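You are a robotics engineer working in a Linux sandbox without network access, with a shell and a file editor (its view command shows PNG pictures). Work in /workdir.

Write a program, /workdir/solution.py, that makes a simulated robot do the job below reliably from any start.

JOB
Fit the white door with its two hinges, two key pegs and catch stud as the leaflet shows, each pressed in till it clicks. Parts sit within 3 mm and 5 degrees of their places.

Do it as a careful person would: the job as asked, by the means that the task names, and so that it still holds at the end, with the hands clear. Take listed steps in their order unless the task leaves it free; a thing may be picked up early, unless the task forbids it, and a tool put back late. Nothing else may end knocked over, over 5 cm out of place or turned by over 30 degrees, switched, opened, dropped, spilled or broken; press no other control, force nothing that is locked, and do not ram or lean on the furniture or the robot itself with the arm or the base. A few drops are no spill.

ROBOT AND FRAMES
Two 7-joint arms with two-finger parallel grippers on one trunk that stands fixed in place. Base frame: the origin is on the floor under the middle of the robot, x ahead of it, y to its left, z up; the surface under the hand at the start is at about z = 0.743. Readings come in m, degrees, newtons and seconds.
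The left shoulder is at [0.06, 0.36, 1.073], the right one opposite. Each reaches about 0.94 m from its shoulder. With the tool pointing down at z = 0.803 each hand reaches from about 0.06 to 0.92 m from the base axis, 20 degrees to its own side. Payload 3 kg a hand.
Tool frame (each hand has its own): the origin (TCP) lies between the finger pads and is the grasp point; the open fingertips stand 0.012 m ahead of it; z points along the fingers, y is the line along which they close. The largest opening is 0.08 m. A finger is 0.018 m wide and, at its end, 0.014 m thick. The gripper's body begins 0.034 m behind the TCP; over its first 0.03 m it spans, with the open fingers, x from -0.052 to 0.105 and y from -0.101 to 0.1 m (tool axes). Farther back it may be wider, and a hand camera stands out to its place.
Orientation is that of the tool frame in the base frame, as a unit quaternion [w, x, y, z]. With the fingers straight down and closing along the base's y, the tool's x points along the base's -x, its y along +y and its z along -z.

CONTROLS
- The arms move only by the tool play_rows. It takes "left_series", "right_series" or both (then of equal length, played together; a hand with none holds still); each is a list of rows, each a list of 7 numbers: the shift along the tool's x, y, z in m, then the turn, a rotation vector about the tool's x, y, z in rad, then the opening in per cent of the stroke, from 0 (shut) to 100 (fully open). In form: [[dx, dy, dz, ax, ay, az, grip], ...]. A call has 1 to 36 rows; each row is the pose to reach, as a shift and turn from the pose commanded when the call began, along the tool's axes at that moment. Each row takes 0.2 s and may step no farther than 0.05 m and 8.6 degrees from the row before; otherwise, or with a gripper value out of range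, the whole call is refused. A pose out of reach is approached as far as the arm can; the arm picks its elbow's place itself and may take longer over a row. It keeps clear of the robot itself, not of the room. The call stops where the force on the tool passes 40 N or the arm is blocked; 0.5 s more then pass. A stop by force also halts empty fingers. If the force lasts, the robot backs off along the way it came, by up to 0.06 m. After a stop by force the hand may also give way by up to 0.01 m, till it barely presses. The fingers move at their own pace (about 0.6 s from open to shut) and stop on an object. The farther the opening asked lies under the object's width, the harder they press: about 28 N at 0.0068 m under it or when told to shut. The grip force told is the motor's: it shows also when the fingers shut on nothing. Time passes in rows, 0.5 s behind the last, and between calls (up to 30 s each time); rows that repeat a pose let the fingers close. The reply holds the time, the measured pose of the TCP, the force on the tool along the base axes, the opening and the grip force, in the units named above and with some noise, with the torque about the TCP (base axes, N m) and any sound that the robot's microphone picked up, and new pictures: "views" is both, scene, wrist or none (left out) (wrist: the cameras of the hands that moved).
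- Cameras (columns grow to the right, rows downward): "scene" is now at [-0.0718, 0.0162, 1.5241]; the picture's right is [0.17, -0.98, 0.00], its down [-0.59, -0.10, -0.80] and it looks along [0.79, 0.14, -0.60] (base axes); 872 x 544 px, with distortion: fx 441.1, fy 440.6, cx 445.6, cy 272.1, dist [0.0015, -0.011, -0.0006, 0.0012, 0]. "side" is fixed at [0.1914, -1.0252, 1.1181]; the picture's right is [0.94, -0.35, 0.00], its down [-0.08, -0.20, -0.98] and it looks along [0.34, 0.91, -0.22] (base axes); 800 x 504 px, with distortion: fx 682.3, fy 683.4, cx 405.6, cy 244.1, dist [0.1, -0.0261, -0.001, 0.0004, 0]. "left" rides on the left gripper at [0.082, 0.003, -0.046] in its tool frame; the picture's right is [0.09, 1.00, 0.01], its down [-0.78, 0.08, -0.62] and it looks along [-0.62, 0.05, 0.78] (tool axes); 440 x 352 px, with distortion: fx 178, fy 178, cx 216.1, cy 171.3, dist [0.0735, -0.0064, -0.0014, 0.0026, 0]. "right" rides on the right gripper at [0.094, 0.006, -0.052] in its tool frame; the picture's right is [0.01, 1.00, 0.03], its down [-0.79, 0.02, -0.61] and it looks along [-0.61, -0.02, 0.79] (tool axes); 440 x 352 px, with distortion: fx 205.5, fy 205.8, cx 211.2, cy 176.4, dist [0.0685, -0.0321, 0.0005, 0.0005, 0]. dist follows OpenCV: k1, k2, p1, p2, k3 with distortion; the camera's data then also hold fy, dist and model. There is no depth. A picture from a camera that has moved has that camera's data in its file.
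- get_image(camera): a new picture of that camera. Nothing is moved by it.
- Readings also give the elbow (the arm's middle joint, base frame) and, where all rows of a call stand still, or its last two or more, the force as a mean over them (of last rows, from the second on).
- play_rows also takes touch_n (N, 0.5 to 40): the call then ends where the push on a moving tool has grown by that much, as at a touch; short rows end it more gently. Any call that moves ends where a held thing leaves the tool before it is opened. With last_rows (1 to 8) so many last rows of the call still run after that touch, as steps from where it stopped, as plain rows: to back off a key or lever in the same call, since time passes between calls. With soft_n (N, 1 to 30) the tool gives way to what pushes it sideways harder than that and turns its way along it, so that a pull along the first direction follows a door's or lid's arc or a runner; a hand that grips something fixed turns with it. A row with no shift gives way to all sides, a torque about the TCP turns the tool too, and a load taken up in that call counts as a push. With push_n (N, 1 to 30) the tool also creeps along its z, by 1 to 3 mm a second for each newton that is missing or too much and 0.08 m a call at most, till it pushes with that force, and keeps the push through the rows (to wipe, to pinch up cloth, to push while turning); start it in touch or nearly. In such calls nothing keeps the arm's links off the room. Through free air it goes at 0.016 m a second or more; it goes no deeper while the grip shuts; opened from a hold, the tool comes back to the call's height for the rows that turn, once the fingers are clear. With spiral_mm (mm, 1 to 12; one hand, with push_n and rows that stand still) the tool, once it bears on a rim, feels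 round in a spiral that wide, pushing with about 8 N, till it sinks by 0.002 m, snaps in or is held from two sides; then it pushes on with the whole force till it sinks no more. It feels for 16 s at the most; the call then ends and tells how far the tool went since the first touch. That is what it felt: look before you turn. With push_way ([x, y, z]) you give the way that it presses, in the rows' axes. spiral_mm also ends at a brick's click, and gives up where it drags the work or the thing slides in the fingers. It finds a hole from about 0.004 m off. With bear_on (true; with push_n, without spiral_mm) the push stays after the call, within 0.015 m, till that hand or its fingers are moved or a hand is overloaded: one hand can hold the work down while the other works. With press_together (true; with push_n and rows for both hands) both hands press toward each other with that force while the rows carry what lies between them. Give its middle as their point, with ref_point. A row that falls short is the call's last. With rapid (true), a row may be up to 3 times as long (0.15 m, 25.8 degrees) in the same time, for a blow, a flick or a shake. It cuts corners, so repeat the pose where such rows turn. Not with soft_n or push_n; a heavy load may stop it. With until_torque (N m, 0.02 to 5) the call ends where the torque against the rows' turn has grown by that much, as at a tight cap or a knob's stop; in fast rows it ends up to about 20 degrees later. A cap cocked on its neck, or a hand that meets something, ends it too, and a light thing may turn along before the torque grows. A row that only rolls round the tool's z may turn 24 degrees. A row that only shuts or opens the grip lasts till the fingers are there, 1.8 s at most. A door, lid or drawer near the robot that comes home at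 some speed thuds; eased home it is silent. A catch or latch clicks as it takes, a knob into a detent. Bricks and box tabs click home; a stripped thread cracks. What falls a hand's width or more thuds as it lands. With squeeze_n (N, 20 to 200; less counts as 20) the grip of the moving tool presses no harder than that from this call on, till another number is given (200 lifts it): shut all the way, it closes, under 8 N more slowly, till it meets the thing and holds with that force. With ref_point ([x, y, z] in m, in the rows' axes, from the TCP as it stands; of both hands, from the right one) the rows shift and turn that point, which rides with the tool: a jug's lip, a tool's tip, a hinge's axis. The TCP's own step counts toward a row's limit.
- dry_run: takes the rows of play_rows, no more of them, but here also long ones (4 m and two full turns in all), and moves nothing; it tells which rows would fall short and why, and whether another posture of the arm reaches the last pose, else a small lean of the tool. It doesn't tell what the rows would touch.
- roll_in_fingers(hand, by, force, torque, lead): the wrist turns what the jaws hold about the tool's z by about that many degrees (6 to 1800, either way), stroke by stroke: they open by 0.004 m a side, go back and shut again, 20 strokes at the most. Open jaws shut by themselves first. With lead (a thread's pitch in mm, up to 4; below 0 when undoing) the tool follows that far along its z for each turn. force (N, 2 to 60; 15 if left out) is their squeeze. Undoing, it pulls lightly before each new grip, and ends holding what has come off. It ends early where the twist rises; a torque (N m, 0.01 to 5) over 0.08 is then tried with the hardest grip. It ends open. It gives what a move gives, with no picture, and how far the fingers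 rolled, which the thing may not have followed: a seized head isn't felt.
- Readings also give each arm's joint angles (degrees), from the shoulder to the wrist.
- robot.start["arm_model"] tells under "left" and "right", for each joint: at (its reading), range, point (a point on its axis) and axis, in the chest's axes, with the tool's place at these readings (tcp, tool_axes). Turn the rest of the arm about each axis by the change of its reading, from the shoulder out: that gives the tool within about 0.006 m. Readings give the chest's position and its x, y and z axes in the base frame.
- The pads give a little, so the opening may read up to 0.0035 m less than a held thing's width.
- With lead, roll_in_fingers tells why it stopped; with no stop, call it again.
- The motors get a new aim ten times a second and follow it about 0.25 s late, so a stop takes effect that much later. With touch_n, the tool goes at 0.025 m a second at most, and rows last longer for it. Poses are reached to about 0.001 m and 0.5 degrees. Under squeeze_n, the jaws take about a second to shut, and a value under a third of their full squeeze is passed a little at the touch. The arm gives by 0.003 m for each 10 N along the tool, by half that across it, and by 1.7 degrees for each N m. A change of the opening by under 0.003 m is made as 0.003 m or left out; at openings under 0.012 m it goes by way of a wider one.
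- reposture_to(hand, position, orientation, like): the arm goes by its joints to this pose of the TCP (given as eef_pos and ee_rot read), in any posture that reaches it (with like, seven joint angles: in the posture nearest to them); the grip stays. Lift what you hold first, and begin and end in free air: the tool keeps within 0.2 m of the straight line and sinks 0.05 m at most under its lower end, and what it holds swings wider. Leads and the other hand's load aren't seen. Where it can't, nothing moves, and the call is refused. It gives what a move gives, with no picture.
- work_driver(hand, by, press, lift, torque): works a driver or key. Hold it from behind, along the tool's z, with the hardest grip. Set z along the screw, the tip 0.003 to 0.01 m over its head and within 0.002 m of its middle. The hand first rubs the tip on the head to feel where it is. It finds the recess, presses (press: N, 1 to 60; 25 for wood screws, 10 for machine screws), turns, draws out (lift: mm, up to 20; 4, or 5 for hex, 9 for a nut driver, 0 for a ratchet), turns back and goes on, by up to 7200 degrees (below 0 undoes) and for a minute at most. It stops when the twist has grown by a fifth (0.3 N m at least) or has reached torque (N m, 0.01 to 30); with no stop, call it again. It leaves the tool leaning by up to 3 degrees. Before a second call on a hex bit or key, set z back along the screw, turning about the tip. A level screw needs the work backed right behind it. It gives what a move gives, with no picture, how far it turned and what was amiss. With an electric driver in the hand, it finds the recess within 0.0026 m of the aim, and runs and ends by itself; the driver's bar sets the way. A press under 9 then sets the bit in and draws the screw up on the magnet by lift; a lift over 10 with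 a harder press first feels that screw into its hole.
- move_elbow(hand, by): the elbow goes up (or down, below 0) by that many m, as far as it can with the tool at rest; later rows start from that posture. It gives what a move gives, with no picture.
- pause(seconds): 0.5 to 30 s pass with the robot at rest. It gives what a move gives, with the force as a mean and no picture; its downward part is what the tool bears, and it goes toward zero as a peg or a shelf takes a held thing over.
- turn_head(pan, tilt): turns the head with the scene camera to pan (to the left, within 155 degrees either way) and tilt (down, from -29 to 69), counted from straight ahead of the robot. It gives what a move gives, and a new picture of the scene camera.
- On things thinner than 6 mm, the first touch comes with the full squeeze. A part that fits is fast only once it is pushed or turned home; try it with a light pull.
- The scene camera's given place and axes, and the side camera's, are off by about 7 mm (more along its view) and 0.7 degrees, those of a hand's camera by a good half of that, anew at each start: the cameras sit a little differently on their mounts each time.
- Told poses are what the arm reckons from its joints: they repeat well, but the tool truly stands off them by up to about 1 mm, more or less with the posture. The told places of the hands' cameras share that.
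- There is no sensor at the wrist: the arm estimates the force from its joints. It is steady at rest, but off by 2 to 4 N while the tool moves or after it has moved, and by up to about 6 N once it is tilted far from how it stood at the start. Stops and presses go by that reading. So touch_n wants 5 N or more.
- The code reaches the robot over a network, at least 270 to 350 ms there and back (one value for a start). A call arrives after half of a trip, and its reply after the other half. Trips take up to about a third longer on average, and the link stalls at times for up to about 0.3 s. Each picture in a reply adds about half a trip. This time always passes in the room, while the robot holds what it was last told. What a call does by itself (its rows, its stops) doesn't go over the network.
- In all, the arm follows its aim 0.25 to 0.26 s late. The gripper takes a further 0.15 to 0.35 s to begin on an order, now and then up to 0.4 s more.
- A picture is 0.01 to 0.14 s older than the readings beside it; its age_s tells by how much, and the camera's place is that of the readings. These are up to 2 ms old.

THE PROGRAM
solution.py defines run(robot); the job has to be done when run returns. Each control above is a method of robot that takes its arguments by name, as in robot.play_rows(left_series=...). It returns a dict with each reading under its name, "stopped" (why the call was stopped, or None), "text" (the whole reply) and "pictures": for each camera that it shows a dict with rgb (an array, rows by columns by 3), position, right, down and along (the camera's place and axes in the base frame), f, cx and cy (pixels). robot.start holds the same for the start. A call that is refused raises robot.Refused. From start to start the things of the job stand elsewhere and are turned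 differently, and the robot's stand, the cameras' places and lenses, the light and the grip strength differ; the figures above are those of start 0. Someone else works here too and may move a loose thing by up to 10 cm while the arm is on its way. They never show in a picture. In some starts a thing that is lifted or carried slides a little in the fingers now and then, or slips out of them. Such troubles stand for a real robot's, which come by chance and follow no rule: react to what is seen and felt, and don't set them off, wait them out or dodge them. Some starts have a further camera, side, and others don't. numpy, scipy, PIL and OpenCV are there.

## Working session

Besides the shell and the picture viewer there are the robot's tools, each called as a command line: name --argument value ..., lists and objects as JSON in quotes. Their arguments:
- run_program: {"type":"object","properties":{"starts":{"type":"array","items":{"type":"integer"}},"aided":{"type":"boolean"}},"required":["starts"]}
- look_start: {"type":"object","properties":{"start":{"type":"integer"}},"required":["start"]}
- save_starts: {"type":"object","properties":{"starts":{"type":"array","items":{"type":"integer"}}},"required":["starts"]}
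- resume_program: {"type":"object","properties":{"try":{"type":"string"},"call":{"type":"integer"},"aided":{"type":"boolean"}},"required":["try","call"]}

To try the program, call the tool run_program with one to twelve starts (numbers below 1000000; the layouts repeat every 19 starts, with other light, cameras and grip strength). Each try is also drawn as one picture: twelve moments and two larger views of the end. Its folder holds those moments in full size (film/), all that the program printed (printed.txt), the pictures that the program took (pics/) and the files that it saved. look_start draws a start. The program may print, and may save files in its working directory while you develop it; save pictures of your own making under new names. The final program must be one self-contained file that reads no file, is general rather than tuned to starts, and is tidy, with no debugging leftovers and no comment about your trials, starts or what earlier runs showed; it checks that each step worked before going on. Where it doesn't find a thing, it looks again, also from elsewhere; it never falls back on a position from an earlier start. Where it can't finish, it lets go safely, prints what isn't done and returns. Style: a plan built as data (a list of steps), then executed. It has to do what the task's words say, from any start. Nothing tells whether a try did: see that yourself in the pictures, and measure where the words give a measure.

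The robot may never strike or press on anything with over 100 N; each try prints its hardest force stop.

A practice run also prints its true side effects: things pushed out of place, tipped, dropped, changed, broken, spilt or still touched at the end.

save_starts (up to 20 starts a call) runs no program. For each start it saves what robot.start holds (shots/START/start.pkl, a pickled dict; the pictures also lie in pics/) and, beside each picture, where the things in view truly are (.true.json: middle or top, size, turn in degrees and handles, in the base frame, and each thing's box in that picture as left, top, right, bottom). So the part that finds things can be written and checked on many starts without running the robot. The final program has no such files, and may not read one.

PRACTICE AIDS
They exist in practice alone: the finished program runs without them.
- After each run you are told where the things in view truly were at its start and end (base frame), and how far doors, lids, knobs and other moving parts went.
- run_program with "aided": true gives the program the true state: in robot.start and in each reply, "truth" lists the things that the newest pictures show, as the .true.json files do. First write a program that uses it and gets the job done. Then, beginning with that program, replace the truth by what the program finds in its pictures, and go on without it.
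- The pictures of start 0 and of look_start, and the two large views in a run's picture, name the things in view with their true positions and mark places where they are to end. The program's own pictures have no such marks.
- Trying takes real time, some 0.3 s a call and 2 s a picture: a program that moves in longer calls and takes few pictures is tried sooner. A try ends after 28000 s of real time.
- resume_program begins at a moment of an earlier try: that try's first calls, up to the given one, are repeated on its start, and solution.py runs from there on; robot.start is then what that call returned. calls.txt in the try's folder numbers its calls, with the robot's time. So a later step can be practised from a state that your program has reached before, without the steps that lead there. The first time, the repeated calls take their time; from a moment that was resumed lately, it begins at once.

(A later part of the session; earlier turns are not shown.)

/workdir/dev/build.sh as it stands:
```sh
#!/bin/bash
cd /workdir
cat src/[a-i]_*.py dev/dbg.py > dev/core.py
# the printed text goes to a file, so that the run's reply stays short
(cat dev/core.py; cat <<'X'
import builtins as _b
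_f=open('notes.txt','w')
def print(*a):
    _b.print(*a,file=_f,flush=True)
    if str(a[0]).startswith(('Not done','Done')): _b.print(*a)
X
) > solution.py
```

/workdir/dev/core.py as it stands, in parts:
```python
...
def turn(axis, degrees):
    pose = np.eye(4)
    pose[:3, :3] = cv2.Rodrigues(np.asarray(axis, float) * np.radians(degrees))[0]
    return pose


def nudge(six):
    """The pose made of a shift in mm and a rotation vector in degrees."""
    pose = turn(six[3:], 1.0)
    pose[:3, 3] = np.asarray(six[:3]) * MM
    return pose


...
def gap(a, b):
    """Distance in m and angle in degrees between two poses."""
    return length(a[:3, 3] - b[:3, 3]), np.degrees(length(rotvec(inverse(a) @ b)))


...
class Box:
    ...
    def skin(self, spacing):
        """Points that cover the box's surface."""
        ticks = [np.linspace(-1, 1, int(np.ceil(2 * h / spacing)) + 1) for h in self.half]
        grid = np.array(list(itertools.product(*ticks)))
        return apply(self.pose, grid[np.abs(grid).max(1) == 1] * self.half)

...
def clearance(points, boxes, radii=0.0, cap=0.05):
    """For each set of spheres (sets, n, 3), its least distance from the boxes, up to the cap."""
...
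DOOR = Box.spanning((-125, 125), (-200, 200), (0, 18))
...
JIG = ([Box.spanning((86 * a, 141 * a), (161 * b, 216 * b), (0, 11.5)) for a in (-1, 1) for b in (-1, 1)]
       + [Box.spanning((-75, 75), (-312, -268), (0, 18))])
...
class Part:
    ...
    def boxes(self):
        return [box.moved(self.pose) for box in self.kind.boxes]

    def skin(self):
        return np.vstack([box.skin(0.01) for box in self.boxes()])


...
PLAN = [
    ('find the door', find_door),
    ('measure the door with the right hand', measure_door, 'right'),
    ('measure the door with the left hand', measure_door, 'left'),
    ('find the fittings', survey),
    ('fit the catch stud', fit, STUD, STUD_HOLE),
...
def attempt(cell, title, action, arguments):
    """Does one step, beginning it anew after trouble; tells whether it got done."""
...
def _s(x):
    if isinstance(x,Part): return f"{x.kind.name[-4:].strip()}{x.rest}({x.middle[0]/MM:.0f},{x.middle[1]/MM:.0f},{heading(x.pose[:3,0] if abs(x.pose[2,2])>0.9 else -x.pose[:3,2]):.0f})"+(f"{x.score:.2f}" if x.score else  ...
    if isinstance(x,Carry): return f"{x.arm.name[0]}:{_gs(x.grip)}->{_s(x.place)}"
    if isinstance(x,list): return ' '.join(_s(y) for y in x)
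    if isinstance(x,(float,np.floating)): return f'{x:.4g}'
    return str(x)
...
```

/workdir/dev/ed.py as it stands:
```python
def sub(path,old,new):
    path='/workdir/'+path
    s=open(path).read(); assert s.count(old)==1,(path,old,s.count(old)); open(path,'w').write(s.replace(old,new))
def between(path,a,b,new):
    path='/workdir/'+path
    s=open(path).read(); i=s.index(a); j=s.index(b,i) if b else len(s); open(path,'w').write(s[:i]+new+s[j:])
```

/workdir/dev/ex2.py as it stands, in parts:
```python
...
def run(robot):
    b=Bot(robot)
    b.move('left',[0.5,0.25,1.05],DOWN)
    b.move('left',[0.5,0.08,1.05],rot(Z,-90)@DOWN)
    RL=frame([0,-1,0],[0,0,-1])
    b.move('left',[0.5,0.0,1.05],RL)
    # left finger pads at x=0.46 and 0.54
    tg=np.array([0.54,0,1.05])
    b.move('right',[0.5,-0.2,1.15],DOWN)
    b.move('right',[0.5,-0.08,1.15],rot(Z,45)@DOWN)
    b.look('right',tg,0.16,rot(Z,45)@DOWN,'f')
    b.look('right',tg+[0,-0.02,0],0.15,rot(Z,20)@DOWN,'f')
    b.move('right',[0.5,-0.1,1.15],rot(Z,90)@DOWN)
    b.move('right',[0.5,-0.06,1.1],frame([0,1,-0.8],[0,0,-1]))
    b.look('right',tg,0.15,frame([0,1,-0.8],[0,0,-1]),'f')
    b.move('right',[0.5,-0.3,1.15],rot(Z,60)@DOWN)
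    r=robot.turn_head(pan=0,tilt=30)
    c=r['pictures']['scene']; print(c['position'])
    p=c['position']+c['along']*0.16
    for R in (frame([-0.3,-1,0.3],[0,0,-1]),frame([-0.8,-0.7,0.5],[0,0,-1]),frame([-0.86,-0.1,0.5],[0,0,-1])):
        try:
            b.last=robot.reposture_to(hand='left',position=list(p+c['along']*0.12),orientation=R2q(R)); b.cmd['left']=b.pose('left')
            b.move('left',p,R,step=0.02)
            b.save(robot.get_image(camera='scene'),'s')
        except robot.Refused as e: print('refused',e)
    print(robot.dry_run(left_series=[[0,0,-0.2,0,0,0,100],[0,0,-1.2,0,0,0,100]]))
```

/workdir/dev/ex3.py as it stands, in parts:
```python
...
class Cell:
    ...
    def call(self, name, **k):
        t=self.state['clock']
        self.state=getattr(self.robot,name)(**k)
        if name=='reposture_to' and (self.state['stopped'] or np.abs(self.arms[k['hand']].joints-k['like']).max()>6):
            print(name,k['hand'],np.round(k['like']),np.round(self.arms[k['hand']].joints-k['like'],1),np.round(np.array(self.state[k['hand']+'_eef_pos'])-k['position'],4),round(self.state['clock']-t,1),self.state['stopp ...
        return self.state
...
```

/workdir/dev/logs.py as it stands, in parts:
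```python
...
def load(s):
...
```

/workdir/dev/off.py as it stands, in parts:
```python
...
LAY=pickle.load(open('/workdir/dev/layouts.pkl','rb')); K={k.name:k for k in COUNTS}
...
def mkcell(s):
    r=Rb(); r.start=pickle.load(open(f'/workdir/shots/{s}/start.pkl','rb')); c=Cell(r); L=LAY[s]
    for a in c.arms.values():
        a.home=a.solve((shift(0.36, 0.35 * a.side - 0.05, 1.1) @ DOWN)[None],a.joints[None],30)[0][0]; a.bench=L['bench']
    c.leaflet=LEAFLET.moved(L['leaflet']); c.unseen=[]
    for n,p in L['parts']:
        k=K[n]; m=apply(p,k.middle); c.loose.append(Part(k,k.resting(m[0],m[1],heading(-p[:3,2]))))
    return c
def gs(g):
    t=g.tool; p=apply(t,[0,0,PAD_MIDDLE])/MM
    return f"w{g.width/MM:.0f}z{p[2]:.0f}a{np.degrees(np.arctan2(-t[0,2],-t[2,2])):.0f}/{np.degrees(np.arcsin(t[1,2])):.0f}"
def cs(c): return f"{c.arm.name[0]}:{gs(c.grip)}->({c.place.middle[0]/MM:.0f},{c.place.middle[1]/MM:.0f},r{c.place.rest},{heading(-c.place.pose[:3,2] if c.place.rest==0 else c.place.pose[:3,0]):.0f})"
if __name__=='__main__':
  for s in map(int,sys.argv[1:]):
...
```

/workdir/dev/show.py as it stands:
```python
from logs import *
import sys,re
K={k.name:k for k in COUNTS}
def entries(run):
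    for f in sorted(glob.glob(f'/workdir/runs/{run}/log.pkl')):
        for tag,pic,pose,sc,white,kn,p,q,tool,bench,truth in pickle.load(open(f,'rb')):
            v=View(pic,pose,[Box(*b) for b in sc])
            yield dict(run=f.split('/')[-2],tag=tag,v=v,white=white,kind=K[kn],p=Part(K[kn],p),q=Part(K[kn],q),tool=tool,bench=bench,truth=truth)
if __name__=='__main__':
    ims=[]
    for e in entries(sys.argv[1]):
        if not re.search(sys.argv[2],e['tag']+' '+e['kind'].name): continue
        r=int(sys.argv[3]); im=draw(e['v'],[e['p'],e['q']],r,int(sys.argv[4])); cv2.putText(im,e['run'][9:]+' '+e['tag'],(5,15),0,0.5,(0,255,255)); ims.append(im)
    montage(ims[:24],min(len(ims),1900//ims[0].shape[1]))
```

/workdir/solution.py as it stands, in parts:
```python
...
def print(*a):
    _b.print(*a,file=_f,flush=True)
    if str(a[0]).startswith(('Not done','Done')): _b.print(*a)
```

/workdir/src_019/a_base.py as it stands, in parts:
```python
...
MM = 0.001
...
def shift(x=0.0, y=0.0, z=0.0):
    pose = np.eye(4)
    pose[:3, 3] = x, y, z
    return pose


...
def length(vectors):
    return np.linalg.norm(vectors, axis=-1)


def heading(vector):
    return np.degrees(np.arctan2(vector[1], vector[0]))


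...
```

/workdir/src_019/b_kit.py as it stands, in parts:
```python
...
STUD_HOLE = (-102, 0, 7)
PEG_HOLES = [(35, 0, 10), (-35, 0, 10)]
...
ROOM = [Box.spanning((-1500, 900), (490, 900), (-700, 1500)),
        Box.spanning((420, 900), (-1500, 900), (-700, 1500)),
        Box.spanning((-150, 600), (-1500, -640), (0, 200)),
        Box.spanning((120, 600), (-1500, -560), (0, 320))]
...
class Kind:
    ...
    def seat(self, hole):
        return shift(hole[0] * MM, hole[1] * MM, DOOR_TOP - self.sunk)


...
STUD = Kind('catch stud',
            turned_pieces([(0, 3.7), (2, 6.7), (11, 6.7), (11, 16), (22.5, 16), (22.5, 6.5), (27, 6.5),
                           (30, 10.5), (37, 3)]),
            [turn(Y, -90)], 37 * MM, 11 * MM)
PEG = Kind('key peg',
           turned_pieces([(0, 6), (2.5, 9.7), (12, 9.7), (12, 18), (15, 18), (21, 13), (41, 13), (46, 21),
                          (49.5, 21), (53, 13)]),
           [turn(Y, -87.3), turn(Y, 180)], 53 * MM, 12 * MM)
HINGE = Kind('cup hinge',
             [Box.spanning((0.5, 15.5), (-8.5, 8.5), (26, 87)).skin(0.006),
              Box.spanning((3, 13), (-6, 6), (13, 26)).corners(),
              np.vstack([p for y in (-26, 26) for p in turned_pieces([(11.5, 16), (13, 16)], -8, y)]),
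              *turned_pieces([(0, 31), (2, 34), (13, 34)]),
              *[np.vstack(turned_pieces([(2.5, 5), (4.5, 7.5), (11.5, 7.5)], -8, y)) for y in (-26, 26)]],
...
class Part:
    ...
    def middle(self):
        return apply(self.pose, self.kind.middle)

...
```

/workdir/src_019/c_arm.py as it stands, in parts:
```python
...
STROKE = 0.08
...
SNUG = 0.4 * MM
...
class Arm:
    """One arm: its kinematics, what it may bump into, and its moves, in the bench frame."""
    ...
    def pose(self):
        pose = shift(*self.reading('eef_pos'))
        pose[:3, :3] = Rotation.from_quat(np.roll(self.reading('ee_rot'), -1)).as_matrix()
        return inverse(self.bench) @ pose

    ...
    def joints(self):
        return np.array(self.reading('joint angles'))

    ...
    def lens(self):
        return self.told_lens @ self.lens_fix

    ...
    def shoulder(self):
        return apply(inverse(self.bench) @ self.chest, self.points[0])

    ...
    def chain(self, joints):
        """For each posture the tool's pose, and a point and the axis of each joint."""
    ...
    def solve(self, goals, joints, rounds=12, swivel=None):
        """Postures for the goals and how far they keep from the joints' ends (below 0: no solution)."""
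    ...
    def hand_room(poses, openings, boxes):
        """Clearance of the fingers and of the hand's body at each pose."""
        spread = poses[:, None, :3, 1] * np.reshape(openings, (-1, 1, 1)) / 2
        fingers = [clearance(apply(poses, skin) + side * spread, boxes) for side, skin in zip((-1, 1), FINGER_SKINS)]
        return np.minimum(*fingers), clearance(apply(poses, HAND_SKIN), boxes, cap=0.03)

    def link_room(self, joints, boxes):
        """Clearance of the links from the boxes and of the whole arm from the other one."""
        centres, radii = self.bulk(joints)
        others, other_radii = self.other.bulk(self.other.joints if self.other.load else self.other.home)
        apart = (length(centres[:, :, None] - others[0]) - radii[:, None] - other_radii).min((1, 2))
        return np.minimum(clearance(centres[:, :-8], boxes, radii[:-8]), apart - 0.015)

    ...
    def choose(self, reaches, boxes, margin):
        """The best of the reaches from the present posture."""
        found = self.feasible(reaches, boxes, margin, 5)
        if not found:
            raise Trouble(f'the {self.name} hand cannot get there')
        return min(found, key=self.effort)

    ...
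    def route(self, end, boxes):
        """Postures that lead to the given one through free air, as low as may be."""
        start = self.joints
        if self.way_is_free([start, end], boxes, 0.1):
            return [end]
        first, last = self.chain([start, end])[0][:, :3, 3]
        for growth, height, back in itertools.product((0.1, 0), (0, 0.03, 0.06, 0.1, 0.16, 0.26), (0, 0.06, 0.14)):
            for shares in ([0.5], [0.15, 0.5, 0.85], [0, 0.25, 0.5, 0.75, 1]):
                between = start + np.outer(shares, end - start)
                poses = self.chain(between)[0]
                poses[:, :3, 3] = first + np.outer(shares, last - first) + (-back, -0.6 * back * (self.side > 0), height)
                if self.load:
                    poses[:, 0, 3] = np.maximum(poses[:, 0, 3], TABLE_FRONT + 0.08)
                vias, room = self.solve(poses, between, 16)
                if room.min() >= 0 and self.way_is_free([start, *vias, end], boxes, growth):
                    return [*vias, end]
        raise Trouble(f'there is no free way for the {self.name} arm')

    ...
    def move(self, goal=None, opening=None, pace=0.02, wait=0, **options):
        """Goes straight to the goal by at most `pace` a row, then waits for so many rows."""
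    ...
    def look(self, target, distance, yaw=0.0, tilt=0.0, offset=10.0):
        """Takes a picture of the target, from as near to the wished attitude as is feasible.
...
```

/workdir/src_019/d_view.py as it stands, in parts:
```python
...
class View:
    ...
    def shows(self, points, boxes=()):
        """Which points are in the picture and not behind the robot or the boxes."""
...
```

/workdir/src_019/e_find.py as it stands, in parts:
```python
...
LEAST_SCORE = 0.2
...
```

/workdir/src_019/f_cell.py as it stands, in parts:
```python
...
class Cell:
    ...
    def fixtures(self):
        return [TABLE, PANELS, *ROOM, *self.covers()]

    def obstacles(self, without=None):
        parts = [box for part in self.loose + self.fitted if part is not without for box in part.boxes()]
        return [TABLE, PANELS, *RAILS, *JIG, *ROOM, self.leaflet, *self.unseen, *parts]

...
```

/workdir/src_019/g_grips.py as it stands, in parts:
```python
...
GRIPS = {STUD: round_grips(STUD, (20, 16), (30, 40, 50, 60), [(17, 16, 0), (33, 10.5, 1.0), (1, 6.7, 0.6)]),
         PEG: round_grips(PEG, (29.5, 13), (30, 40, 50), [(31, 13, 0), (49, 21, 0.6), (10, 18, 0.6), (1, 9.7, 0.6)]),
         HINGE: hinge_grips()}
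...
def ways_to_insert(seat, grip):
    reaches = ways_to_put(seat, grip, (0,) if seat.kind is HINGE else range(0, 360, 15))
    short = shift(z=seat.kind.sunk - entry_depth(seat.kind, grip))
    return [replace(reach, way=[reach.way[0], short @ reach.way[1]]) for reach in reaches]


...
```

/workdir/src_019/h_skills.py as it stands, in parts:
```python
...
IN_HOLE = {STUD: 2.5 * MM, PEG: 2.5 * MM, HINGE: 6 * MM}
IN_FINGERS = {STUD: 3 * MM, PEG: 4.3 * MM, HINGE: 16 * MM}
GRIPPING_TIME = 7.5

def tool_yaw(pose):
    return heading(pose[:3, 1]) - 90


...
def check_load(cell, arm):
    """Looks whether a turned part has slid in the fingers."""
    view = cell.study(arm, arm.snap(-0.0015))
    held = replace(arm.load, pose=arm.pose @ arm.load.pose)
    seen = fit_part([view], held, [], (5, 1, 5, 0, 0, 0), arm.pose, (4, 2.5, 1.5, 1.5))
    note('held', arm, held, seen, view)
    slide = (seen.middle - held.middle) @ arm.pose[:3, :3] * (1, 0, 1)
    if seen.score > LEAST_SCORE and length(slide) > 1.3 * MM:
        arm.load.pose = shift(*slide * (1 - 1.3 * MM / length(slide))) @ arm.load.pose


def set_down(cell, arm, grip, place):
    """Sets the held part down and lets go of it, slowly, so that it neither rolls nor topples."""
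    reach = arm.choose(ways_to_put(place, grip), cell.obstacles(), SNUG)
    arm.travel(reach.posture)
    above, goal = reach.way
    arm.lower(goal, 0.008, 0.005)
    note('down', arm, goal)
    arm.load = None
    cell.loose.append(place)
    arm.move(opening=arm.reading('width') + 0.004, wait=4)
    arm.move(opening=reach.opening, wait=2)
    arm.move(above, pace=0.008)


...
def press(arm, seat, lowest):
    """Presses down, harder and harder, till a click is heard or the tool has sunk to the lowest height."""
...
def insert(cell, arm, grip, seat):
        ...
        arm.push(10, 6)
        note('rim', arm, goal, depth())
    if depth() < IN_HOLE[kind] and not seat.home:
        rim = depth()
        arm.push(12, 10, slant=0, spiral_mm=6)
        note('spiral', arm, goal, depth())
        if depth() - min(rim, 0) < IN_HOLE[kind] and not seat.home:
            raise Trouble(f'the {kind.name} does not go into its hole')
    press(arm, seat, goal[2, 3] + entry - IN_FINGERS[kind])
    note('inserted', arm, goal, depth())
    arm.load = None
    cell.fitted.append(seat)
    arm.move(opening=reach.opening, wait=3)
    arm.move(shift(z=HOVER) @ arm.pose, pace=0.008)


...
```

View /workdir/runs/019_start11/film.png

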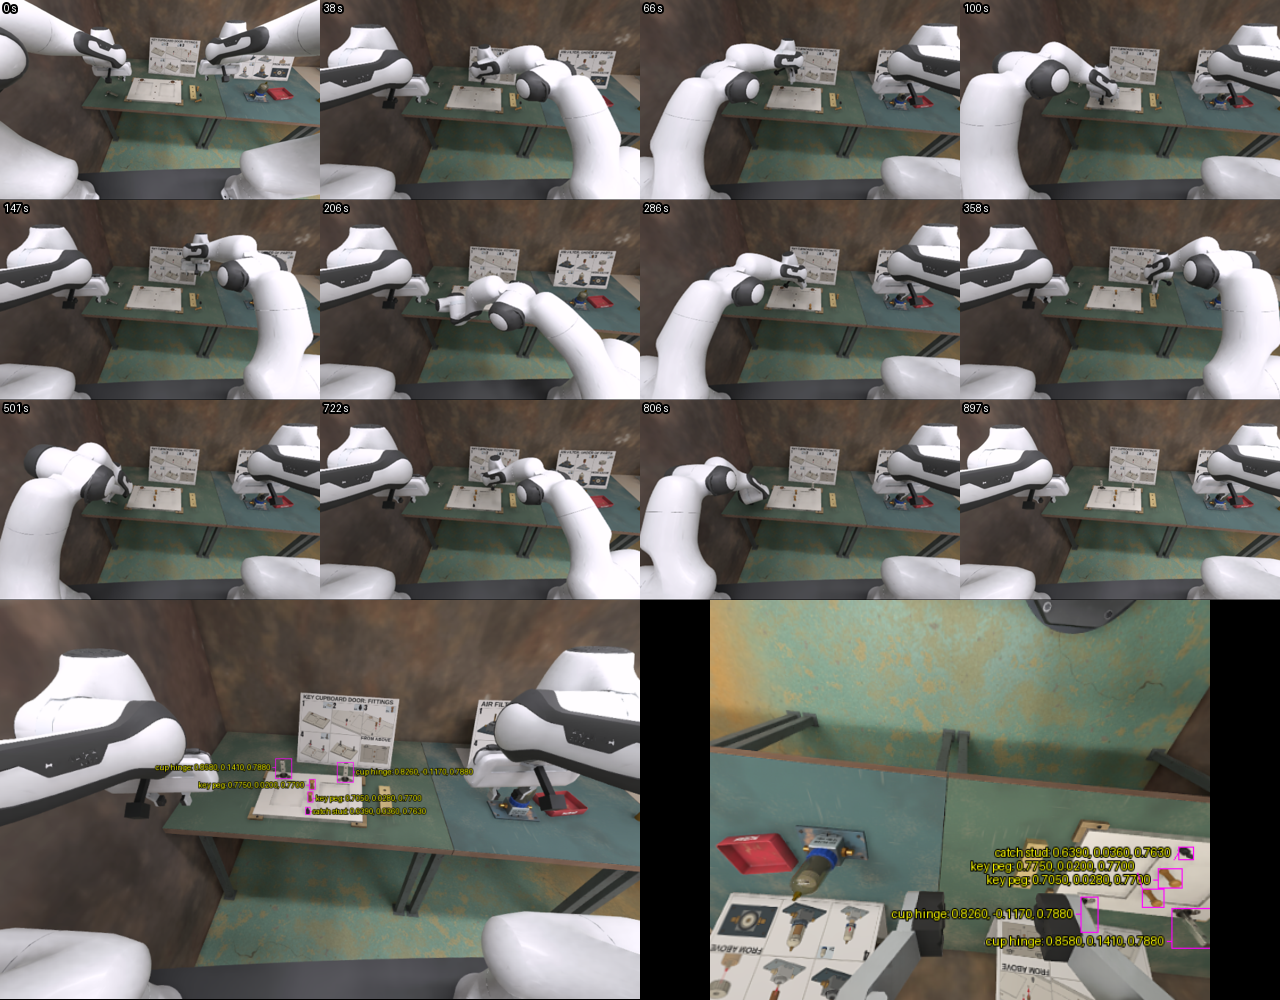

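```bash
cd /workdir/dev; cat > /tmp/e1.py <<'EOF'
from ed import *
sub('src/h_skills.py',"    press(arm, seat, goal[2, 3] + entry - IN_FINGERS[kind])\n","    press(arm, seat, goal[2, 3] + (-0.005 if entry == kind.sunk else 0.003))\n")
sub('src/h_skills.py',"IN_FINGERS = {STUD: 3 * MM, PEG: 4.3 * MM, HINGE: 16 * MM}\n","")
between('src/h_skills.py',"    slide = (seen.middle","def set_down","""    sight = (arm.load.middle - arm.lens[:3, 3]) * (1, 0, 1)
    sight /= length(sight)
    if seen.score > LEAST_SCORE:
        for way, doubt in ((sight, 4 * MM), (np.cross(sight, Y), MM)):
            slide = (seen.middle - held.middle) @ arm.pose[:3, :3] @ way
            arm.load.pose = shift(*way * (slide - np.clip(slide, -doubt, doubt))) @ arm.load.pose


""")
sub('src/h_skills.py','"""Looks whether a turned part has slid in the fingers."""','"""Looks whether a turned part has slid in the fingers; along the line of sight only a long slide shows."""')
EOF
PYTHONPATH=. python /tmp/e1.py; ./build.sh; awk '$1>=95 && $1<=150 || $1>=255 && $1<=275' ../runs/019_start14/notes.txt | cut -c1-150; grep -E "^ *(11[0-9]|12[0-2]|26[3-9]|27[0-2])\b" ../runs/019_start14/calls.txt | cut -c1-330; python - <<'EOF'
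from show import *
last={}
for e in entries('01[589]_start*'):
    if e['tag'].startswith('done'):
        t=[x['tilt'] for x in e['truth'] if x['name']=='key peg' and x['tilt']<20]
        if len(t)==2: last[e['run']]=t
print(last)
EOF
```

```text
  97 top r [0.8 0.3 1.6] F [-1.  0. -0.] w 0.0 stopped in row 17 (right hand): touch
  98 push r 12 F [-1. -1. 13.] w 0.0 
  99 push r 18 F [ 1. -0. 19.] w 0.0 heard: snap
  99 top r [0.6 0.1 0. ] F [ 1. -0. 19.] w 0.0 heard: snap
 100 RESULT catch stud True true[-0.2 -0.1 -0.4] dtilt 0
 101 plan r:w13z31a62/0->peg0(-35,-89,-20) l:w13z30a50/0->peg0(35,0,0)
 104 look r peg0(119,-250,15)0.81 d[-0.  -0.2  0.2] r[ 0.6 -0.   0. ] true[-0.5  1.1  0.3] dtilt -0 w 0.0797
 107 hover r peg0(118,-250,15)0.81 d[-0.  -0.1  0.5] r[ 0.2 -0.   0. ] true[-0.5  1.3  0.1] dtilt -0 w 0.0408
 111 shut r 0.013 F [0. 0. 5.] w 0.0119 
 115 down r [-0.3  0.2  0.5] F [-2. -2.  3.] w 0.0119 stopped in row 13 (right hand): touch
 145 standing peg0(37,-1,-0)0.10
 145 survey peg0(-34,-90,-20)0.79 peg0(42,-247,-46)0.75 inge0(-41,346,-1)0.70 inge0(27,378,-65)0.50
 145 plan r:w13z30a50/0->peg0(35,0,0)
 147 hole right [0.1 0.1]
 149 look r peg0(-33,-90,-20)0.81 d[ 0.   0.1 -0.6] r[0. 0. 0.] true[-0.6  0.5  0.6] dtilt -0 w 0.0801
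 255 look r inge1(-35,95,91)0.69 d[-0.5  0.4  0. ] r[0. 0. 1.] true[-0.8  0.1 -0.4] dtilt 0 w 0.0801
 259 hover r inge1(-34,93,89)0.79 d[-1.1 -1.4  0. ] r[ 0.   0.  -1.5] true[-0.4 -0.3 -0.4] dtilt 0 w 0.0451
 263 shut r 0.017 F [-2. -0.  1.] w 0.018 
 266 !! refused reposture_to it found no way there; nothing moved
 269 !! refused reposture_to it found no way there; nothing moved
 275 entered r [-0.  -0.2  1.9] 0.009552 F [-2. -2.  3.] w 0.018 stopped in row 17 (right hand): touch
110 268.3 s play_rows
111 271.2 s play_rows
112 273.2 s play_rows
113 276.3 s reposture_to
114 279.1 s play_rows
115 282.6 s play_rows
116 284.8 s play_rows
117 286.7 s play_rows
118 288.7 s play_rows
119 292.8 s reposture_to
120 297.5 s reposture_to
121 298.8 s play_rows
122 300.6 s reposture_to
263 654.2 s play_rows
264 656.3 s play_rows
265 658.5 s reposture_to
266 660.8 s reposture_to
267 662.9 s reposture_to
268 665.4 s reposture_to
269 667.4 s reposture_to
270 669.4 s reposture_to
271 671.1 s play_rows
272 672.5 s play_rows
{'015_start0': [1, 0], '015_start1': [0, 0], '015_start10': [1, 2], '015_start11': [1, 1], '015_start15': [0, 1], '015_start2': [1, 0], '015_start3': [1, 0], '018_start0': [0, 2], '018_start9': [0, 1], '019_start10': [1, 1], '019_start11': [1, 1], '019_start13': [1, 1], '019_start14': [1, 1], '019_start15': [0, 0], '019_start16': [1, 1], '019_start4': [1, 1], '019_start5': [1, 0]}
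```

```bash
cd /workdir/dev; cat > /tmp/a.py <<'EOF'
from off import *
c=mkcell(14); c.state=dict(c.state)
for a in c.arms.values(): c.state[a.name+'_joint angles']=a.home
a=c.arms['left']; seat=Part(PEG,PEG.seat(PEG_HOLES[0])); c.fitted.append(Part(STUD,STUD.seat(STUD_HOLE)))
def travel(p):
    print('from',a.joints,'to',p)
    try: print(a.route(p,c.obstacles()))
    except Trouble as t:
        print(t); J=np.linspace(a.joints,p,12); P=a.chain(J)[0]; print(a.link_room(J,c.obstacles()),a.hand_room(P,0.08,c.obstacles()),P[:,:3,3])
a.travel=travel; a.snap=lambda:None
for g in GRIPS[PEG]:
    if gs(g).startswith('w13z30a50'):
        try: yaw=tool_yaw(a.choose(ways_to_insert(seat,g),c.fixtures(),SNUG).way[0])
        except Trouble: continue
        print(yaw); a.look(np.array([0.035,0,0.018]),0.15,yaw,-10)
print(a.limits)
EOF
PYTHONPATH=.:$PYTHONPATH python /tmp/a.py
```

```text
-255.0
from [  7.322 -46.581   3.433 154.94    2.627  71.613   8.829] to [ 48.412  76.218 -59.896  58.372  71.622  70.854 101.677]
there is no free way for the left arm
[0.021 0.014 0.016 0.026 0.044 0.05  0.05  0.05  0.05  0.05  0.05  0.05 ] (array([0.05, 0.05, 0.05, 0.05, 0.05, 0.05, 0.05, 0.05, 0.05, 0.05, 0.05, 0.05]), array([0.03, 0.03, 0.03, 0.03, 0.03, 0.03, 0.03, 0.03, 0.03, 0.03, 0.03, 0.03])) [[-0.419  0.256  0.365]
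 [-0.375  0.234  0.377]
 [-0.324  0.219  0.378]
 [-0.269  0.211  0.368]
 [-0.212  0.208  0.348]
 [-0.157  0.206  0.321]
 [-0.106  0.203  0.289]
 [-0.061  0.194  0.257]
 [-0.023  0.174  0.224]
 [ 0.006  0.141  0.189]
 [ 0.021  0.091  0.15 ]
 [ 0.017  0.027  0.099]]
[[-164.  -99. -164.    6. -164.  -33. -209.]
 [ 164.   99.  164.  174.  164.  179.  119.]]
```

```bash
cd /workdir/dev; cat > /tmp/a.py <<'EOF'
from off import *
for s in range(19):
    c=mkcell(s); a=c.arms['left']; b=a.bench
    c.state=dict(c.state)
    for x in c.arms.values(): c.state[x.name+'_joint angles']=x.home
    print(s,(b[:3,3]/MM).round(),round(heading(b[:3,0])),'shL',(a.shoulder[:2]/MM).round(),'room',(a.link_room(a.home[None],ROOM)/MM).round(),'lf',(LAY[s]['leaflet'][:2,3]/MM).round(),' '.join(f"{p.kind.name[-4:].strip()}({p.middle[0]/MM:.0f},{p.middle[1]/MM:.0f})d{min(length((p.middle-x.shoulder)[:2]) for x in c.arms.values())/MM:.0f}" for p in c.loose))
EOF
PYTHONPATH=.:$PYTHONPATH python /tmp/a.py
```

```text
0 [729. 144. 743.] 10 shL [-624.  324.] room [7.] lf [175. -77.] stud(-87,-398)d657 peg(-106,-296)d644 peg(-117,-252)d641 inge(72,292)d697 inge(-105,389)d523
1 [712. -82. 738.] -10 shL [-717.  325.] room [30.] lf [223. -29.] stud(-6,-345)d591 peg(58,-327)d656 peg(-117,-348)d480 inge(24,309)d742 inge(-145,324)d572
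2 [701. 143. 743.] 9 shL [-597.  320.] room [7.] lf [175. -18.] stud(40,-406)d756 peg(57,-241)d787 peg(106,-239)d835 inge(-29,309)d568 inge(171,306)d768
3 [723.  37. 736.] -8 shL [-702.  227.] room [50.] lf [204. -35.] stud(126,-290)d753 peg(-7,-338)d612 peg(-103,-320)d525 inge(127,255)d829 inge(-2,321)d706
4 [712. 180. 740.] 10 shL [-612.  289.] room [42.] lf [223. -56.] stud(-36,-243)d721 peg(-141,-312)d604 peg(158,-130)d877 inge(35,305)d647 inge(-97,348)d519
5 [732.  78. 750.] -1 shL [-677.  270.] room [50.] lf [175. -53.] stud(-167,-285)d524 peg(58,-227)d755 peg(35,-355)d706 inge(-19,288)d658 inge(190,279)d867
6 [747.  37. 750.] -10 shL [-733.  196.] room [50.] lf [224. 109.] stud(-35,-245)d630 peg(109,-274)d753 peg(-34,-361)d591 inge(121,323)d863 inge(-100,251)d636
7 [757.  -6. 736.] -3 shL [-716.  327.] room [24.] lf [219.  43.] stud(-141,-290)d545 peg(151,-238)d842 peg(-60,-236)d635 inge(36,298)d753 inge(-98,358)d620
8 [754.   1. 746.] -6 shL [-729.  282.] room [50.] lf [194. 128.] stud(-111,-327)d550 peg(-17,-349)d639 peg(27,-249)d702 inge(-98,311)d632 inge(36,295)d765
9 [ 729. -140.  744.] -15 shL [-775.  311.] room [50.] lf [189. -11.] stud(20,-248)d624 peg(113,-328)d704 peg(104,-286)d700 inge(-21,271)d756 inge(102,262)d878
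10 [723. 172. 742.] 6 shL [-641.  252.] room [50.] lf [238. -51.] stud(-141,-258)d607 peg(152,-245)d891 peg(-93,-311)d637 inge(-75,332)d572 inge(142,291)d784
11 [741.  24. 736.] -7 shL [-717.  250.] room [50.] lf [ 216. -117.] stud(-22,-350)d617 peg(-86,-324)d560 peg(43,-333)d683 inge(-86,319)d635 inge(143,355)d867
12 [699. 148. 750.] 7 shL [-607.  290.] room [50.] lf [165. -27.] stud(-95,-313)d613 peg(-53,-340)d650 peg(80,-230)d801 inge(-122,278)d486 inge(-2,387)d613
13 [739.   3. 742.] -6 shL [-713.  283.] room [50.] lf [210. -91.] stud(89,-268)d744 peg(145,-293)d794 peg(54,-355)d695 inge(-78,280)d636 inge(46,366)d764
14 [787.  57. 735.] 2 shL [-717.  325.] room [21.] lf [226. -32.] stud(57,-407)d796 peg(119,-250)d870 peg(42,-247)d795 inge(-41,346)d677 inge(28,378)d747
15 [716. -84. 739.] -14 shL [-742.  278.] room [50.] lf [217. -11.] stud(154,-337)d731 peg(-38,-253)d561 peg(161,-130)d790 inge(-85,282)d657 inge(78,365)d825
16 [741. 193. 737.] 7 shL [-654.  253.] room [50.] lf [164. -16.] stud(117,-351)d869 peg(-153,-258)d626 peg(-43,-240)d737 inge(-35,299)d621 inge(122,334)d780
17 [693. 219. 733.] 8 shL [-607.  229.] room [50.] lf [194.  53.] stud(-11,-229)d742 peg(-137,-269)d610 peg(-0,-347)d721 inge(72,343)d688 inge(-63,278)d545
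18 [700. 210. 737.] 8 shL [-612.  240.] room [50.] lf [188.  91.] stud(74,-366)d797 peg(123,-315)d853 peg(-137,-338)d594 inge(55,278)d669 inge(-60,280)d553
```

```bash
cd /workdir/dev; cat > /tmp/e1.py <<'EOF'
from ed import *
sub('src/c_arm.py',"""        for growth, height, back in itertools.product((0.1, 0), (0, 0.03, 0.06, 0.1, 0.16, 0.26), (0, 0.06, 0.14)):
            for shares in ([0.5], [0.15, 0.5, 0.85], [0, 0.25, 0.5, 0.75, 1]):
""","""        for (growth, swivel), height, back in itertools.product(((0.1, None), (0, None), (0, 0), (0, -30), (0, 30)),
                                                                (0, 0.03, 0.06, 0.1, 0.16, 0.26), (0, 0.06, 0.14)):
            for shares in ([0.5], [0.15, 0.5, 0.85], [0, 0.25, 0.5, 0.75, 1]):
""")
sub('src/c_arm.py',"vias, room = self.solve(poses, between, 16)","vias, room = self.solve(poses, between, 16, swivel)")
EOF
PYTHONPATH=. python /tmp/e1.py; ./build.sh; cat > fake.py <<'EOF'
"""kinematic rehearsal with perception stubbed: python fake.py first last step"""
import core
from off import *
from core import _s
class Refused(Exception): pass
def rehearse(seed,verbose=False):
    rng=np.random.default_rng(seed); c=mkcell(seed%19); c.robot.Refused=Refused; c.state=dict(c.state); c.state['stopped']=None
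    if seed>=19:
        parts=[]
        for k in (HINGE,HINGE,PEG,PEG,STUD):
            while 1:
                x=rng.uniform(-0.165,0.19); y=rng.uniform(0.24,0.39) if k is HINGE else rng.uniform(-0.41,-0.12)
                p=Part(k,shift(x,y)@turn(Z,rng.uniform(0,360))@k.rests[0]); sk=p.skin()
                if sk[:,0].min()>-0.19 and min(length((p.middle-a.shoulder)[:2]) for a in c.arms.values())<0.89 and clearance(sk[None],[DOOR,*JIG,c.leaflet]+[b for q in parts for b in q.boxes()])[0]>0.008: break
            parts.append(p)
        c.loose=parts
    def setj(a,j):
        P=a.bench@a.chain(j)[0][0]; n=a.name
        c.state.update({n+'_joint angles':np.array(j),n+'_eef_pos':P[:3,3],n+'_ee_rot':np.roll(Rotation.from_matrix(P[:3,:3]).as_quat(),1)})
    for a in c.arms.values(): setj(a,a.home)
    log=[]; high=[0]
    def call(control,**k):
        if control=='reposture_to':
            a=c.arms[k['hand']]; setj(a,k['like'])
            if a.load: high[0]=max(high[0],a.pose[2,3])
        elif control=='play_rows':
            a=c.arms['left' if 'left_series' in k else 'right']; r=np.array(k[a.name+'_series'][-1])
            goal=a.pose@nudge([*r[:3]/MM,*np.degrees(r[3:6])]); j,room=a.solve(goal[None],a.joints[None],12)
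            if gap(a.chain(j)[0][0],goal)[0]>0.003: log.append(f'SHORT{gap(a.chain(j)[0][0],goal)[0]/MM:.0f}')
            setj(a,j[0]); c.state[a.name+'_width']=max(r[6]/100*STROKE,getattr(a,'w',0)) 
            if r[6]>0: a.w=0
            if k.get('push_n',0)>12: c.seat_at_work.home=True
        return c.state
    c.call=call; c.study=lambda a,v:v
    Arm.snap=lambda s,m=0:None
    def shut(a,w): a.w=w-0.001; a.move(opening=0)
    def lower(a,goal,early,beyond): a.move(goal); return beyond>0
    Arm.shut,Arm.lower=shut,lower
    core.locate=lambda cell,views,part,span:replace(part,score=0.8)
    core.fit_part=lambda views,part,*a,**k:replace(part,score=0.8)
    core.hole_centre=lambda v,h:h[:2]
    def survey(cell): cell.unseen=[]
    core.survey=survey
    def note(tag,*a):
        if tag=='plan': log.append('['+' '.join(x.arm.name[0]+':'+gs(x.grip) for x in a[0])+']')
    core.note=note; core.print=lambda *a:log.append('TROUBLE '+str(a[0]))
    start=' '.join(_s(p) for p in c.loose)
    ok=all(attempt(c,t,f,a) for t,f,*a in PLAN[4:])
    bad=not ok or any(l.startswith(('TR','SH','[]')) for l in log)
    print(seed,'ok' if ok else 'FAIL',f'high {high[0]:.2f}',*((start,*log,'LEFT',_s(c.loose)) if bad or verbose else ()),flush=True)
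    return c
if __name__=='__main__':
    core.ATTEMPTS=3
    for s in range(*map(int,sys.argv[1:4])): rehearse(s)
EOF
(timeout 560 python fake.py 19 200 2 > o1.txt 2>&1 & timeout 560 python fake.py 20 200 2 > o2.txt 2>&1; wait); cat o1.txt o2.txt | sort -n | cut -c1-700
```

```text
19 ok high 0.18
20 ok high 0.18
21 ok high 0.18
22 ok high 0.15
23 ok high 0.19
24 ok high 0.15
25 ok high 0.19
26 ok high 0.15
27 ok high 0.18
28 ok high 0.16
29 ok high 0.19
30 ok high 0.18
31 ok high 0.19
32 ok high 0.19
33 ok high 0.15
34 ok high 0.15
35 ok high 0.23
36 ok high 0.15
37 ok high 0.19
38 ok high 0.18
39 ok high 0.18
40 ok high 0.16
41 ok high 0.18
42 ok high 0.15
43 ok high 0.19
44 ok high 0.19
45 ok high 0.19
46 ok high 0.15
47 ok high 0.18
48 ok high 0.19
49 ok high 0.18
50 ok high 0.19
51 ok high 0.15
52 FAIL high 0.15 inge0(54,326,-173) inge0(171,374,171) peg0(-123,-387,-6) peg0(-142,-268,147) stud0(107,-389,179) [r:w16z17a118/0 l:w16z20a60/0] [r:w13z31a90/0 l:w13z30a50/0] [r:w13z31a90/0 r:w13z30a30/0] [l:w17z42a102/0 l:w17z72a72/0 r:w17z64a-40/0] [] TROUBLE fit the left hinge: neither hand gets at the cup hinge [] TROUBLE fit the left hinge: neither hand gets at the cup hinge [] TROUBLE fit the left hinge: neither hand gets at the cup hinge LEFT inge0(171,374,171)
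53 ok high 0.18
54 ok high 0.19
55 ok high 0.18
56 ok high 0.15
```

```bash
cd /workdir/dev; mkdir -p bg; cp core.py off.py fake.py bg/; cd bg; (nohup python fake.py 57 300 1 > o1.txt 2>&1 &)
```

```text
(no output)
```

run_program --starts '[101,102,103,107,112,113,114,115,116,117,123,125]' --aided true

```text
start 101: the program ran to its end; ended at 839 s after 334 calls; force stops 0; side effects: none; picture: runs/020_start101/film.png
truly, at the start (base frame, m): catch stud middle [0.669, -0.197, 0.757], turned 70.0 degrees; key peg middle [0.806, -0.252, 0.759], turned 11.0 degrees; key peg middle [0.651, -0.311, 0.759], turned -55.0 degrees; cup hinge middle [0.692, 0.303, 0.759], turned -100.0 degrees; cup hinge middle [0.921, 0.334, 0.759], turned -54.0 degrees; clogged element middle [0.609, -0.706, 0.828], turned -100.0 degrees
truly, at the end (base frame, m): catch stud middle [0.645, 0.055, 0.775], turned 163.0 degrees; key peg middle [0.78, 0.031, 0.782], turned -160.0 degrees; key peg middle [0.711, 0.043, 0.782], turned -160.0 degrees; cup hinge middle [0.824, -0.109, 0.8], turned -100.0 degrees; cup hinge middle [0.869, 0.148, 0.8], turned -100.0 degrees
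Done: all five fittings have clicked home.

start 102: the program ran to its end; ended at 736 s after 300 calls; force stops 0; side effects: none; picture: runs/020_start102/film.png
truly, at the start (base frame, m): catch stud middle [0.6, -0.287, 0.743], turned -13.0 degrees; key peg middle [0.893, -0.251, 0.745], turned -79.0 degrees; key peg middle [0.684, -0.238, 0.745], turned 176.0 degrees; cup hinge middle [0.68, 0.358, 0.745], turned 150.0 degrees; cup hinge middle [0.809, 0.29, 0.745], turned -54.0 degrees; key cupboard door middle [0.757, -0.005, 0.744], turned -93.0 degrees
truly, at the end (base frame, m): catch stud middle [0.654, 0.0, 0.761], turned 132.0 degrees; key peg middle [0.721, -0.004, 0.768], turned 177.0 degrees; key peg middle [0.791, -0.008, 0.768], turned 87.0 degrees; cup hinge middle [0.866, 0.118, 0.786], turned -93.0 degrees; cup hinge middle [0.851, -0.141, 0.786], turned -93.0 degrees
Done: all five fittings have clicked home.

start 103: the program ran to its end; ended at 720 s after 302 calls; force stops 1, the hardest at 40 N; side effects: none; picture: runs/020_start103/film.png
truly, at the start (base frame, m): catch stud middle [0.608, -0.313, 0.755], turned 137.0 degrees; key peg middle [0.753, -0.25, 0.756], turned -126.0 degrees; key peg middle [0.699, -0.344, 0.756], turned -9.0 degrees; cup hinge middle [0.69, 0.321, 0.756], turned -54.0 degrees; cup hinge middle [0.821, 0.291, 0.756], turned 123.0 degrees; key cupboard door middle [0.753, 0.001, 0.756], turned -96.0 degrees
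truly, at the end (base frame, m): catch stud middle [0.651, 0.011, 0.772], turned 174.0 degrees; key peg middle [0.718, 0.004, 0.779], turned 174.0 degrees; key peg middle [0.787, -0.004, 0.779], turned 114.0 degrees; cup hinge middle [0.84, -0.14, 0.797], turned -96.0 degrees; cup hinge middle [0.869, 0.118, 0.797], turned -96.0 degrees
Done: all five fittings have clicked home.

start 107: the program ran to its end; ended at 1010 s after 409 calls; force stops 0; side effects: none; picture: runs/020_start107/film.png
truly, at the start (base frame, m): catch stud middle [0.644, -0.175, 0.757], turned 109.0 degrees; key peg middle [0.69, -0.197, 0.759], turned -125.0 degrees; key peg middle [0.806, -0.071, 0.759], turned -148.0 degrees; cup hinge middle [0.543, 0.41, 0.759], turned 142.0 degrees; cup hinge middle [0.649, 0.531, 0.759], turned 23.0 degrees; key cupboard door middle [0.699, 0.148, 0.758], turned -83.0 degrees
truly, at the end (base frame, m): catch stud middle [0.597, 0.135, 0.775], turned -141.0 degrees; key peg middle [0.733, 0.152, 0.782], turned -113.0 degrees; key peg middle [0.664, 0.143, 0.782], turned -173.0 degrees; cup hinge middle [0.817, 0.032, 0.8], turned -83.0 degrees; cup hinge middle [0.784, 0.29, 0.8], turned -83.0 degrees
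Done: all five fittings have clicked home.

start 112: the program ran to its end; ended at 752 s after 303 calls; force stops 0; side effects: none; picture: runs/020_start112/film.png
truly, at the start (base frame, m): catch stud middle [0.713, -0.009, 0.741], turned -124.0 degrees; key peg middle [0.74, -0.124, 0.742], turned -44.0 degrees; key peg middle [0.594, -0.067, 0.742], turned 147.0 degrees; cup hinge middle [0.591, 0.485, 0.742], turned 101.0 degrees; cup hinge middle [0.715, 0.568, 0.742], turned -37.0 degrees; key cupboard door middle [0.692, 0.219, 0.742], turned -82.0 degrees
truly, at the end (base frame, m): catch stud middle [0.591, 0.204, 0.758], turned -172.0 degrees; key peg middle [0.657, 0.214, 0.765], turned -142.0 degrees; key peg middle [0.726, 0.223, 0.765], turned 113.0 degrees; cup hinge middle [0.775, 0.362, 0.783], turned -82.0 degrees; cup hinge middle [0.812, 0.104, 0.783], turned -82.0 degrees
Done: all five fittings have clicked home.

start 113: the program ran to its end; ended at 721 s after 296 calls; force stops 1, the hardest at 43 N; side effects: none; picture: runs/020_start113/film.png
truly, at the start (base frame, m): catch stud middle [0.825, -0.141, 0.744], turned -145.0 degrees; key peg middle [0.867, -0.084, 0.745], turned -102.0 degrees; key peg middle [0.612, -0.143, 0.745], turned -117.0 degrees; cup hinge middle [0.6, 0.48, 0.745], turned 119.0 degrees; cup hinge middle [0.715, 0.493, 0.745], turned -177.0 degrees; key cupboard door middle [0.7, 0.21, 0.745], turned -82.0 degrees; clogged element middle [0.802, -0.539, 0.815], turned -82.0 degrees
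truly, at the end (base frame, m): catch stud middle [0.599, 0.196, 0.761], turned 160.0 degrees; key peg middle [0.665, 0.205, 0.769], turned -172.0 degrees; key peg middle [0.735, 0.216, 0.769], turned 83.0 degrees; cup hinge middle [0.82, 0.096, 0.786], turned -82.0 degrees; cup hinge middle [0.784, 0.353, 0.786], turned -82.0 degrees
Done: all five fittings have clicked home.

start 114: the program ran to its end; ended at 706 s after 293 calls; force stops 0; side effects: none; picture: runs/020_start114/film.png
truly, at the start (base frame, m): catch stud middle [0.71, -0.262, 0.751], turned 93.0 degrees; key peg middle [0.674, -0.165, 0.752], turned 175.0 degrees; key peg middle [0.656, -0.123, 0.752], turned 103.0 degrees; cup hinge middle [0.561, 0.511, 0.753], turned 144.0 degrees; cup hinge middle [0.752, 0.445, 0.753], turned 130.0 degrees; key cupboard door middle [0.729, 0.145, 0.752], turned -80.0 degrees
truly, at the end (base frame, m): catch stud middle [0.628, 0.128, 0.769], turned -171.0 degrees; key peg middle [0.763, 0.15, 0.777], turned 160.0 degrees; key peg middle [0.694, 0.139, 0.776], turned 115.0 degrees; cup hinge middle [0.808, 0.29, 0.794], turned -80.0 degrees; cup hinge middle [0.851, 0.033, 0.794], turned -81.0 degrees
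Done: all five fittings have clicked home.

start 115: the program ran to its end; ended at 843 s after 360 calls; force stops 0; side effects: none; picture: runs/020_start115/film.png
truly, at the start (base frame, m): catch stud middle [0.647, -0.421, 0.746], turned -137.0 degrees; key peg middle [0.538, -0.406, 0.747], turned 161.0 degrees; key peg middle [0.713, -0.414, 0.747], turned -94.0 degrees; cup hinge middle [0.788, 0.218, 0.747], turned 70.0 degrees; cup hinge middle [0.623, 0.261, 0.747], turned -42.0 degrees; key cupboard door middle [0.711, -0.082, 0.747], turned -100.0 degrees
truly, at the end (base frame, m): catch stud middle [0.61, -0.064, 0.763], turned 168.0 degrees; key peg middle [0.745, -0.087, 0.77], turned -85.0 degrees; key peg middle [0.676, -0.075, 0.77], turned 140.0 degrees; cup hinge middle [0.834, 0.029, 0.788], turned -99.0 degrees; cup hinge middle [0.79, -0.227, 0.788], turned -100.0 degrees
Done: all five fittings have clicked home.

start 116: the program ran to its end; ended at 782 s after 325 calls; force stops 0; side effects: none; picture: runs/020_start116/film.png
truly, at the start (base frame, m): catch stud middle [0.808, -0.251, 0.751], turned -157.0 degrees; key peg middle [0.845, -0.075, 0.752], turned -134.0 degrees; key peg middle [0.797, -0.085, 0.752], turned -89.0 degrees; cup hinge middle [0.622, 0.443, 0.753], turned -136.0 degrees; cup hinge middle [0.82, 0.472, 0.753], turned 0.0 degrees; key cupboard door middle [0.701, 0.143, 0.752], turned -80.0 degrees
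truly, at the end (base frame, m): catch stud middle [0.6, 0.126, 0.768], turned 5.0 degrees; key peg middle [0.666, 0.137, 0.776], turned -153.0 degrees; key peg middle [0.735, 0.149, 0.776], turned -141.0 degrees; cup hinge middle [0.823, 0.032, 0.794], turned -80.0 degrees; cup hinge middle [0.78, 0.289, 0.794], turned -80.0 degrees
Done: all five fittings have clicked home.

start 117: the program ran to its end; ended at 680 s after 286 calls; force stops 0; side effects: none; picture: runs/020_start117/film.png
truly, at the start (base frame, m): catch stud middle [0.807, -0.267, 0.744], turned -89.0 degrees; key peg middle [0.669, -0.296, 0.746], turned -107.0 degrees; key peg middle [0.577, -0.265, 0.746], turned 131.0 degrees; cup hinge middle [0.765, 0.354, 0.746], turned -36.0 degrees; cup hinge middle [0.882, 0.273, 0.746], turned -116.0 degrees; key cupboard door middle [0.723, 0.037, 0.745], turned -98.0 degrees
truly, at the end (base frame, m): catch stud middle [0.621, 0.052, 0.762], turned 128.0 degrees; key peg middle [0.688, 0.042, 0.769], turned 172.0 degrees; key peg middle [0.757, 0.033, 0.769], turned -83.0 degrees; cup hinge middle [0.806, -0.105, 0.787], turned -98.0 degrees; cup hinge middle [0.842, 0.152, 0.787], turned -98.0 degrees
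Done: all five fittings have clicked home.

start 123: the program ran to its end; ended at 854 s after 358 calls; force stops 0; side effects: none; picture: runs/020_start123/film.png
truly, at the start (base frame, m): catch stud middle [0.684, -0.385, 0.753], turned -103.0 degrees; key peg middle [0.753, -0.486, 0.754], turned -126.0 degrees; key peg middle [0.755, -0.442, 0.754], turned -16.0 degrees; cup hinge middle [0.895, 0.087, 0.754], turned -16.0 degrees; cup hinge middle [0.779, 0.127, 0.754], turned 43.0 degrees; key cupboard door middle [0.728, -0.14, 0.754], turned -105.0 degrees
truly, at the end (base frame, m): catch stud middle [0.629, -0.114, 0.77], turned -90.0 degrees; key peg middle [0.762, -0.149, 0.777], turned -60.0 degrees; key peg middle [0.694, -0.131, 0.777], turned 165.0 degrees; cup hinge middle [0.861, -0.041, 0.795], turned -105.0 degrees; cup hinge middle [0.794, -0.292, 0.795], turned -105.0 degrees
Done: all five fittings have clicked home.

start 125: the program ran to its end; ended at 746 s after 296 calls; force stops 0; side effects: none; picture: runs/020_start125/film.png
truly, at the start (base frame, m): catch stud middle [0.677, -0.32, 0.745], turned -85.0 degrees; key peg middle [0.743, -0.311, 0.747], turned -116.0 degrees; key peg middle [0.616, -0.287, 0.747], turned -170.0 degrees; cup hinge middle [0.695, 0.351, 0.747], turned -22.0 degrees; cup hinge middle [0.926, 0.359, 0.747], turned 151.0 degrees; key cupboard door middle [0.741, 0.024, 0.746], turned -97.0 degrees
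truly, at the end (base frame, m): catch stud middle [0.639, 0.037, 0.763], turned 129.0 degrees; key peg middle [0.705, 0.029, 0.77], turned 173.0 degrees; key peg middle [0.775, 0.02, 0.77], turned 143.0 degrees; cup hinge middle [0.826, -0.117, 0.788], turned -97.0 degrees; cup hinge middle [0.858, 0.141, 0.788], turned -97.0 degrees
Done: all five fittings have clicked home.
```

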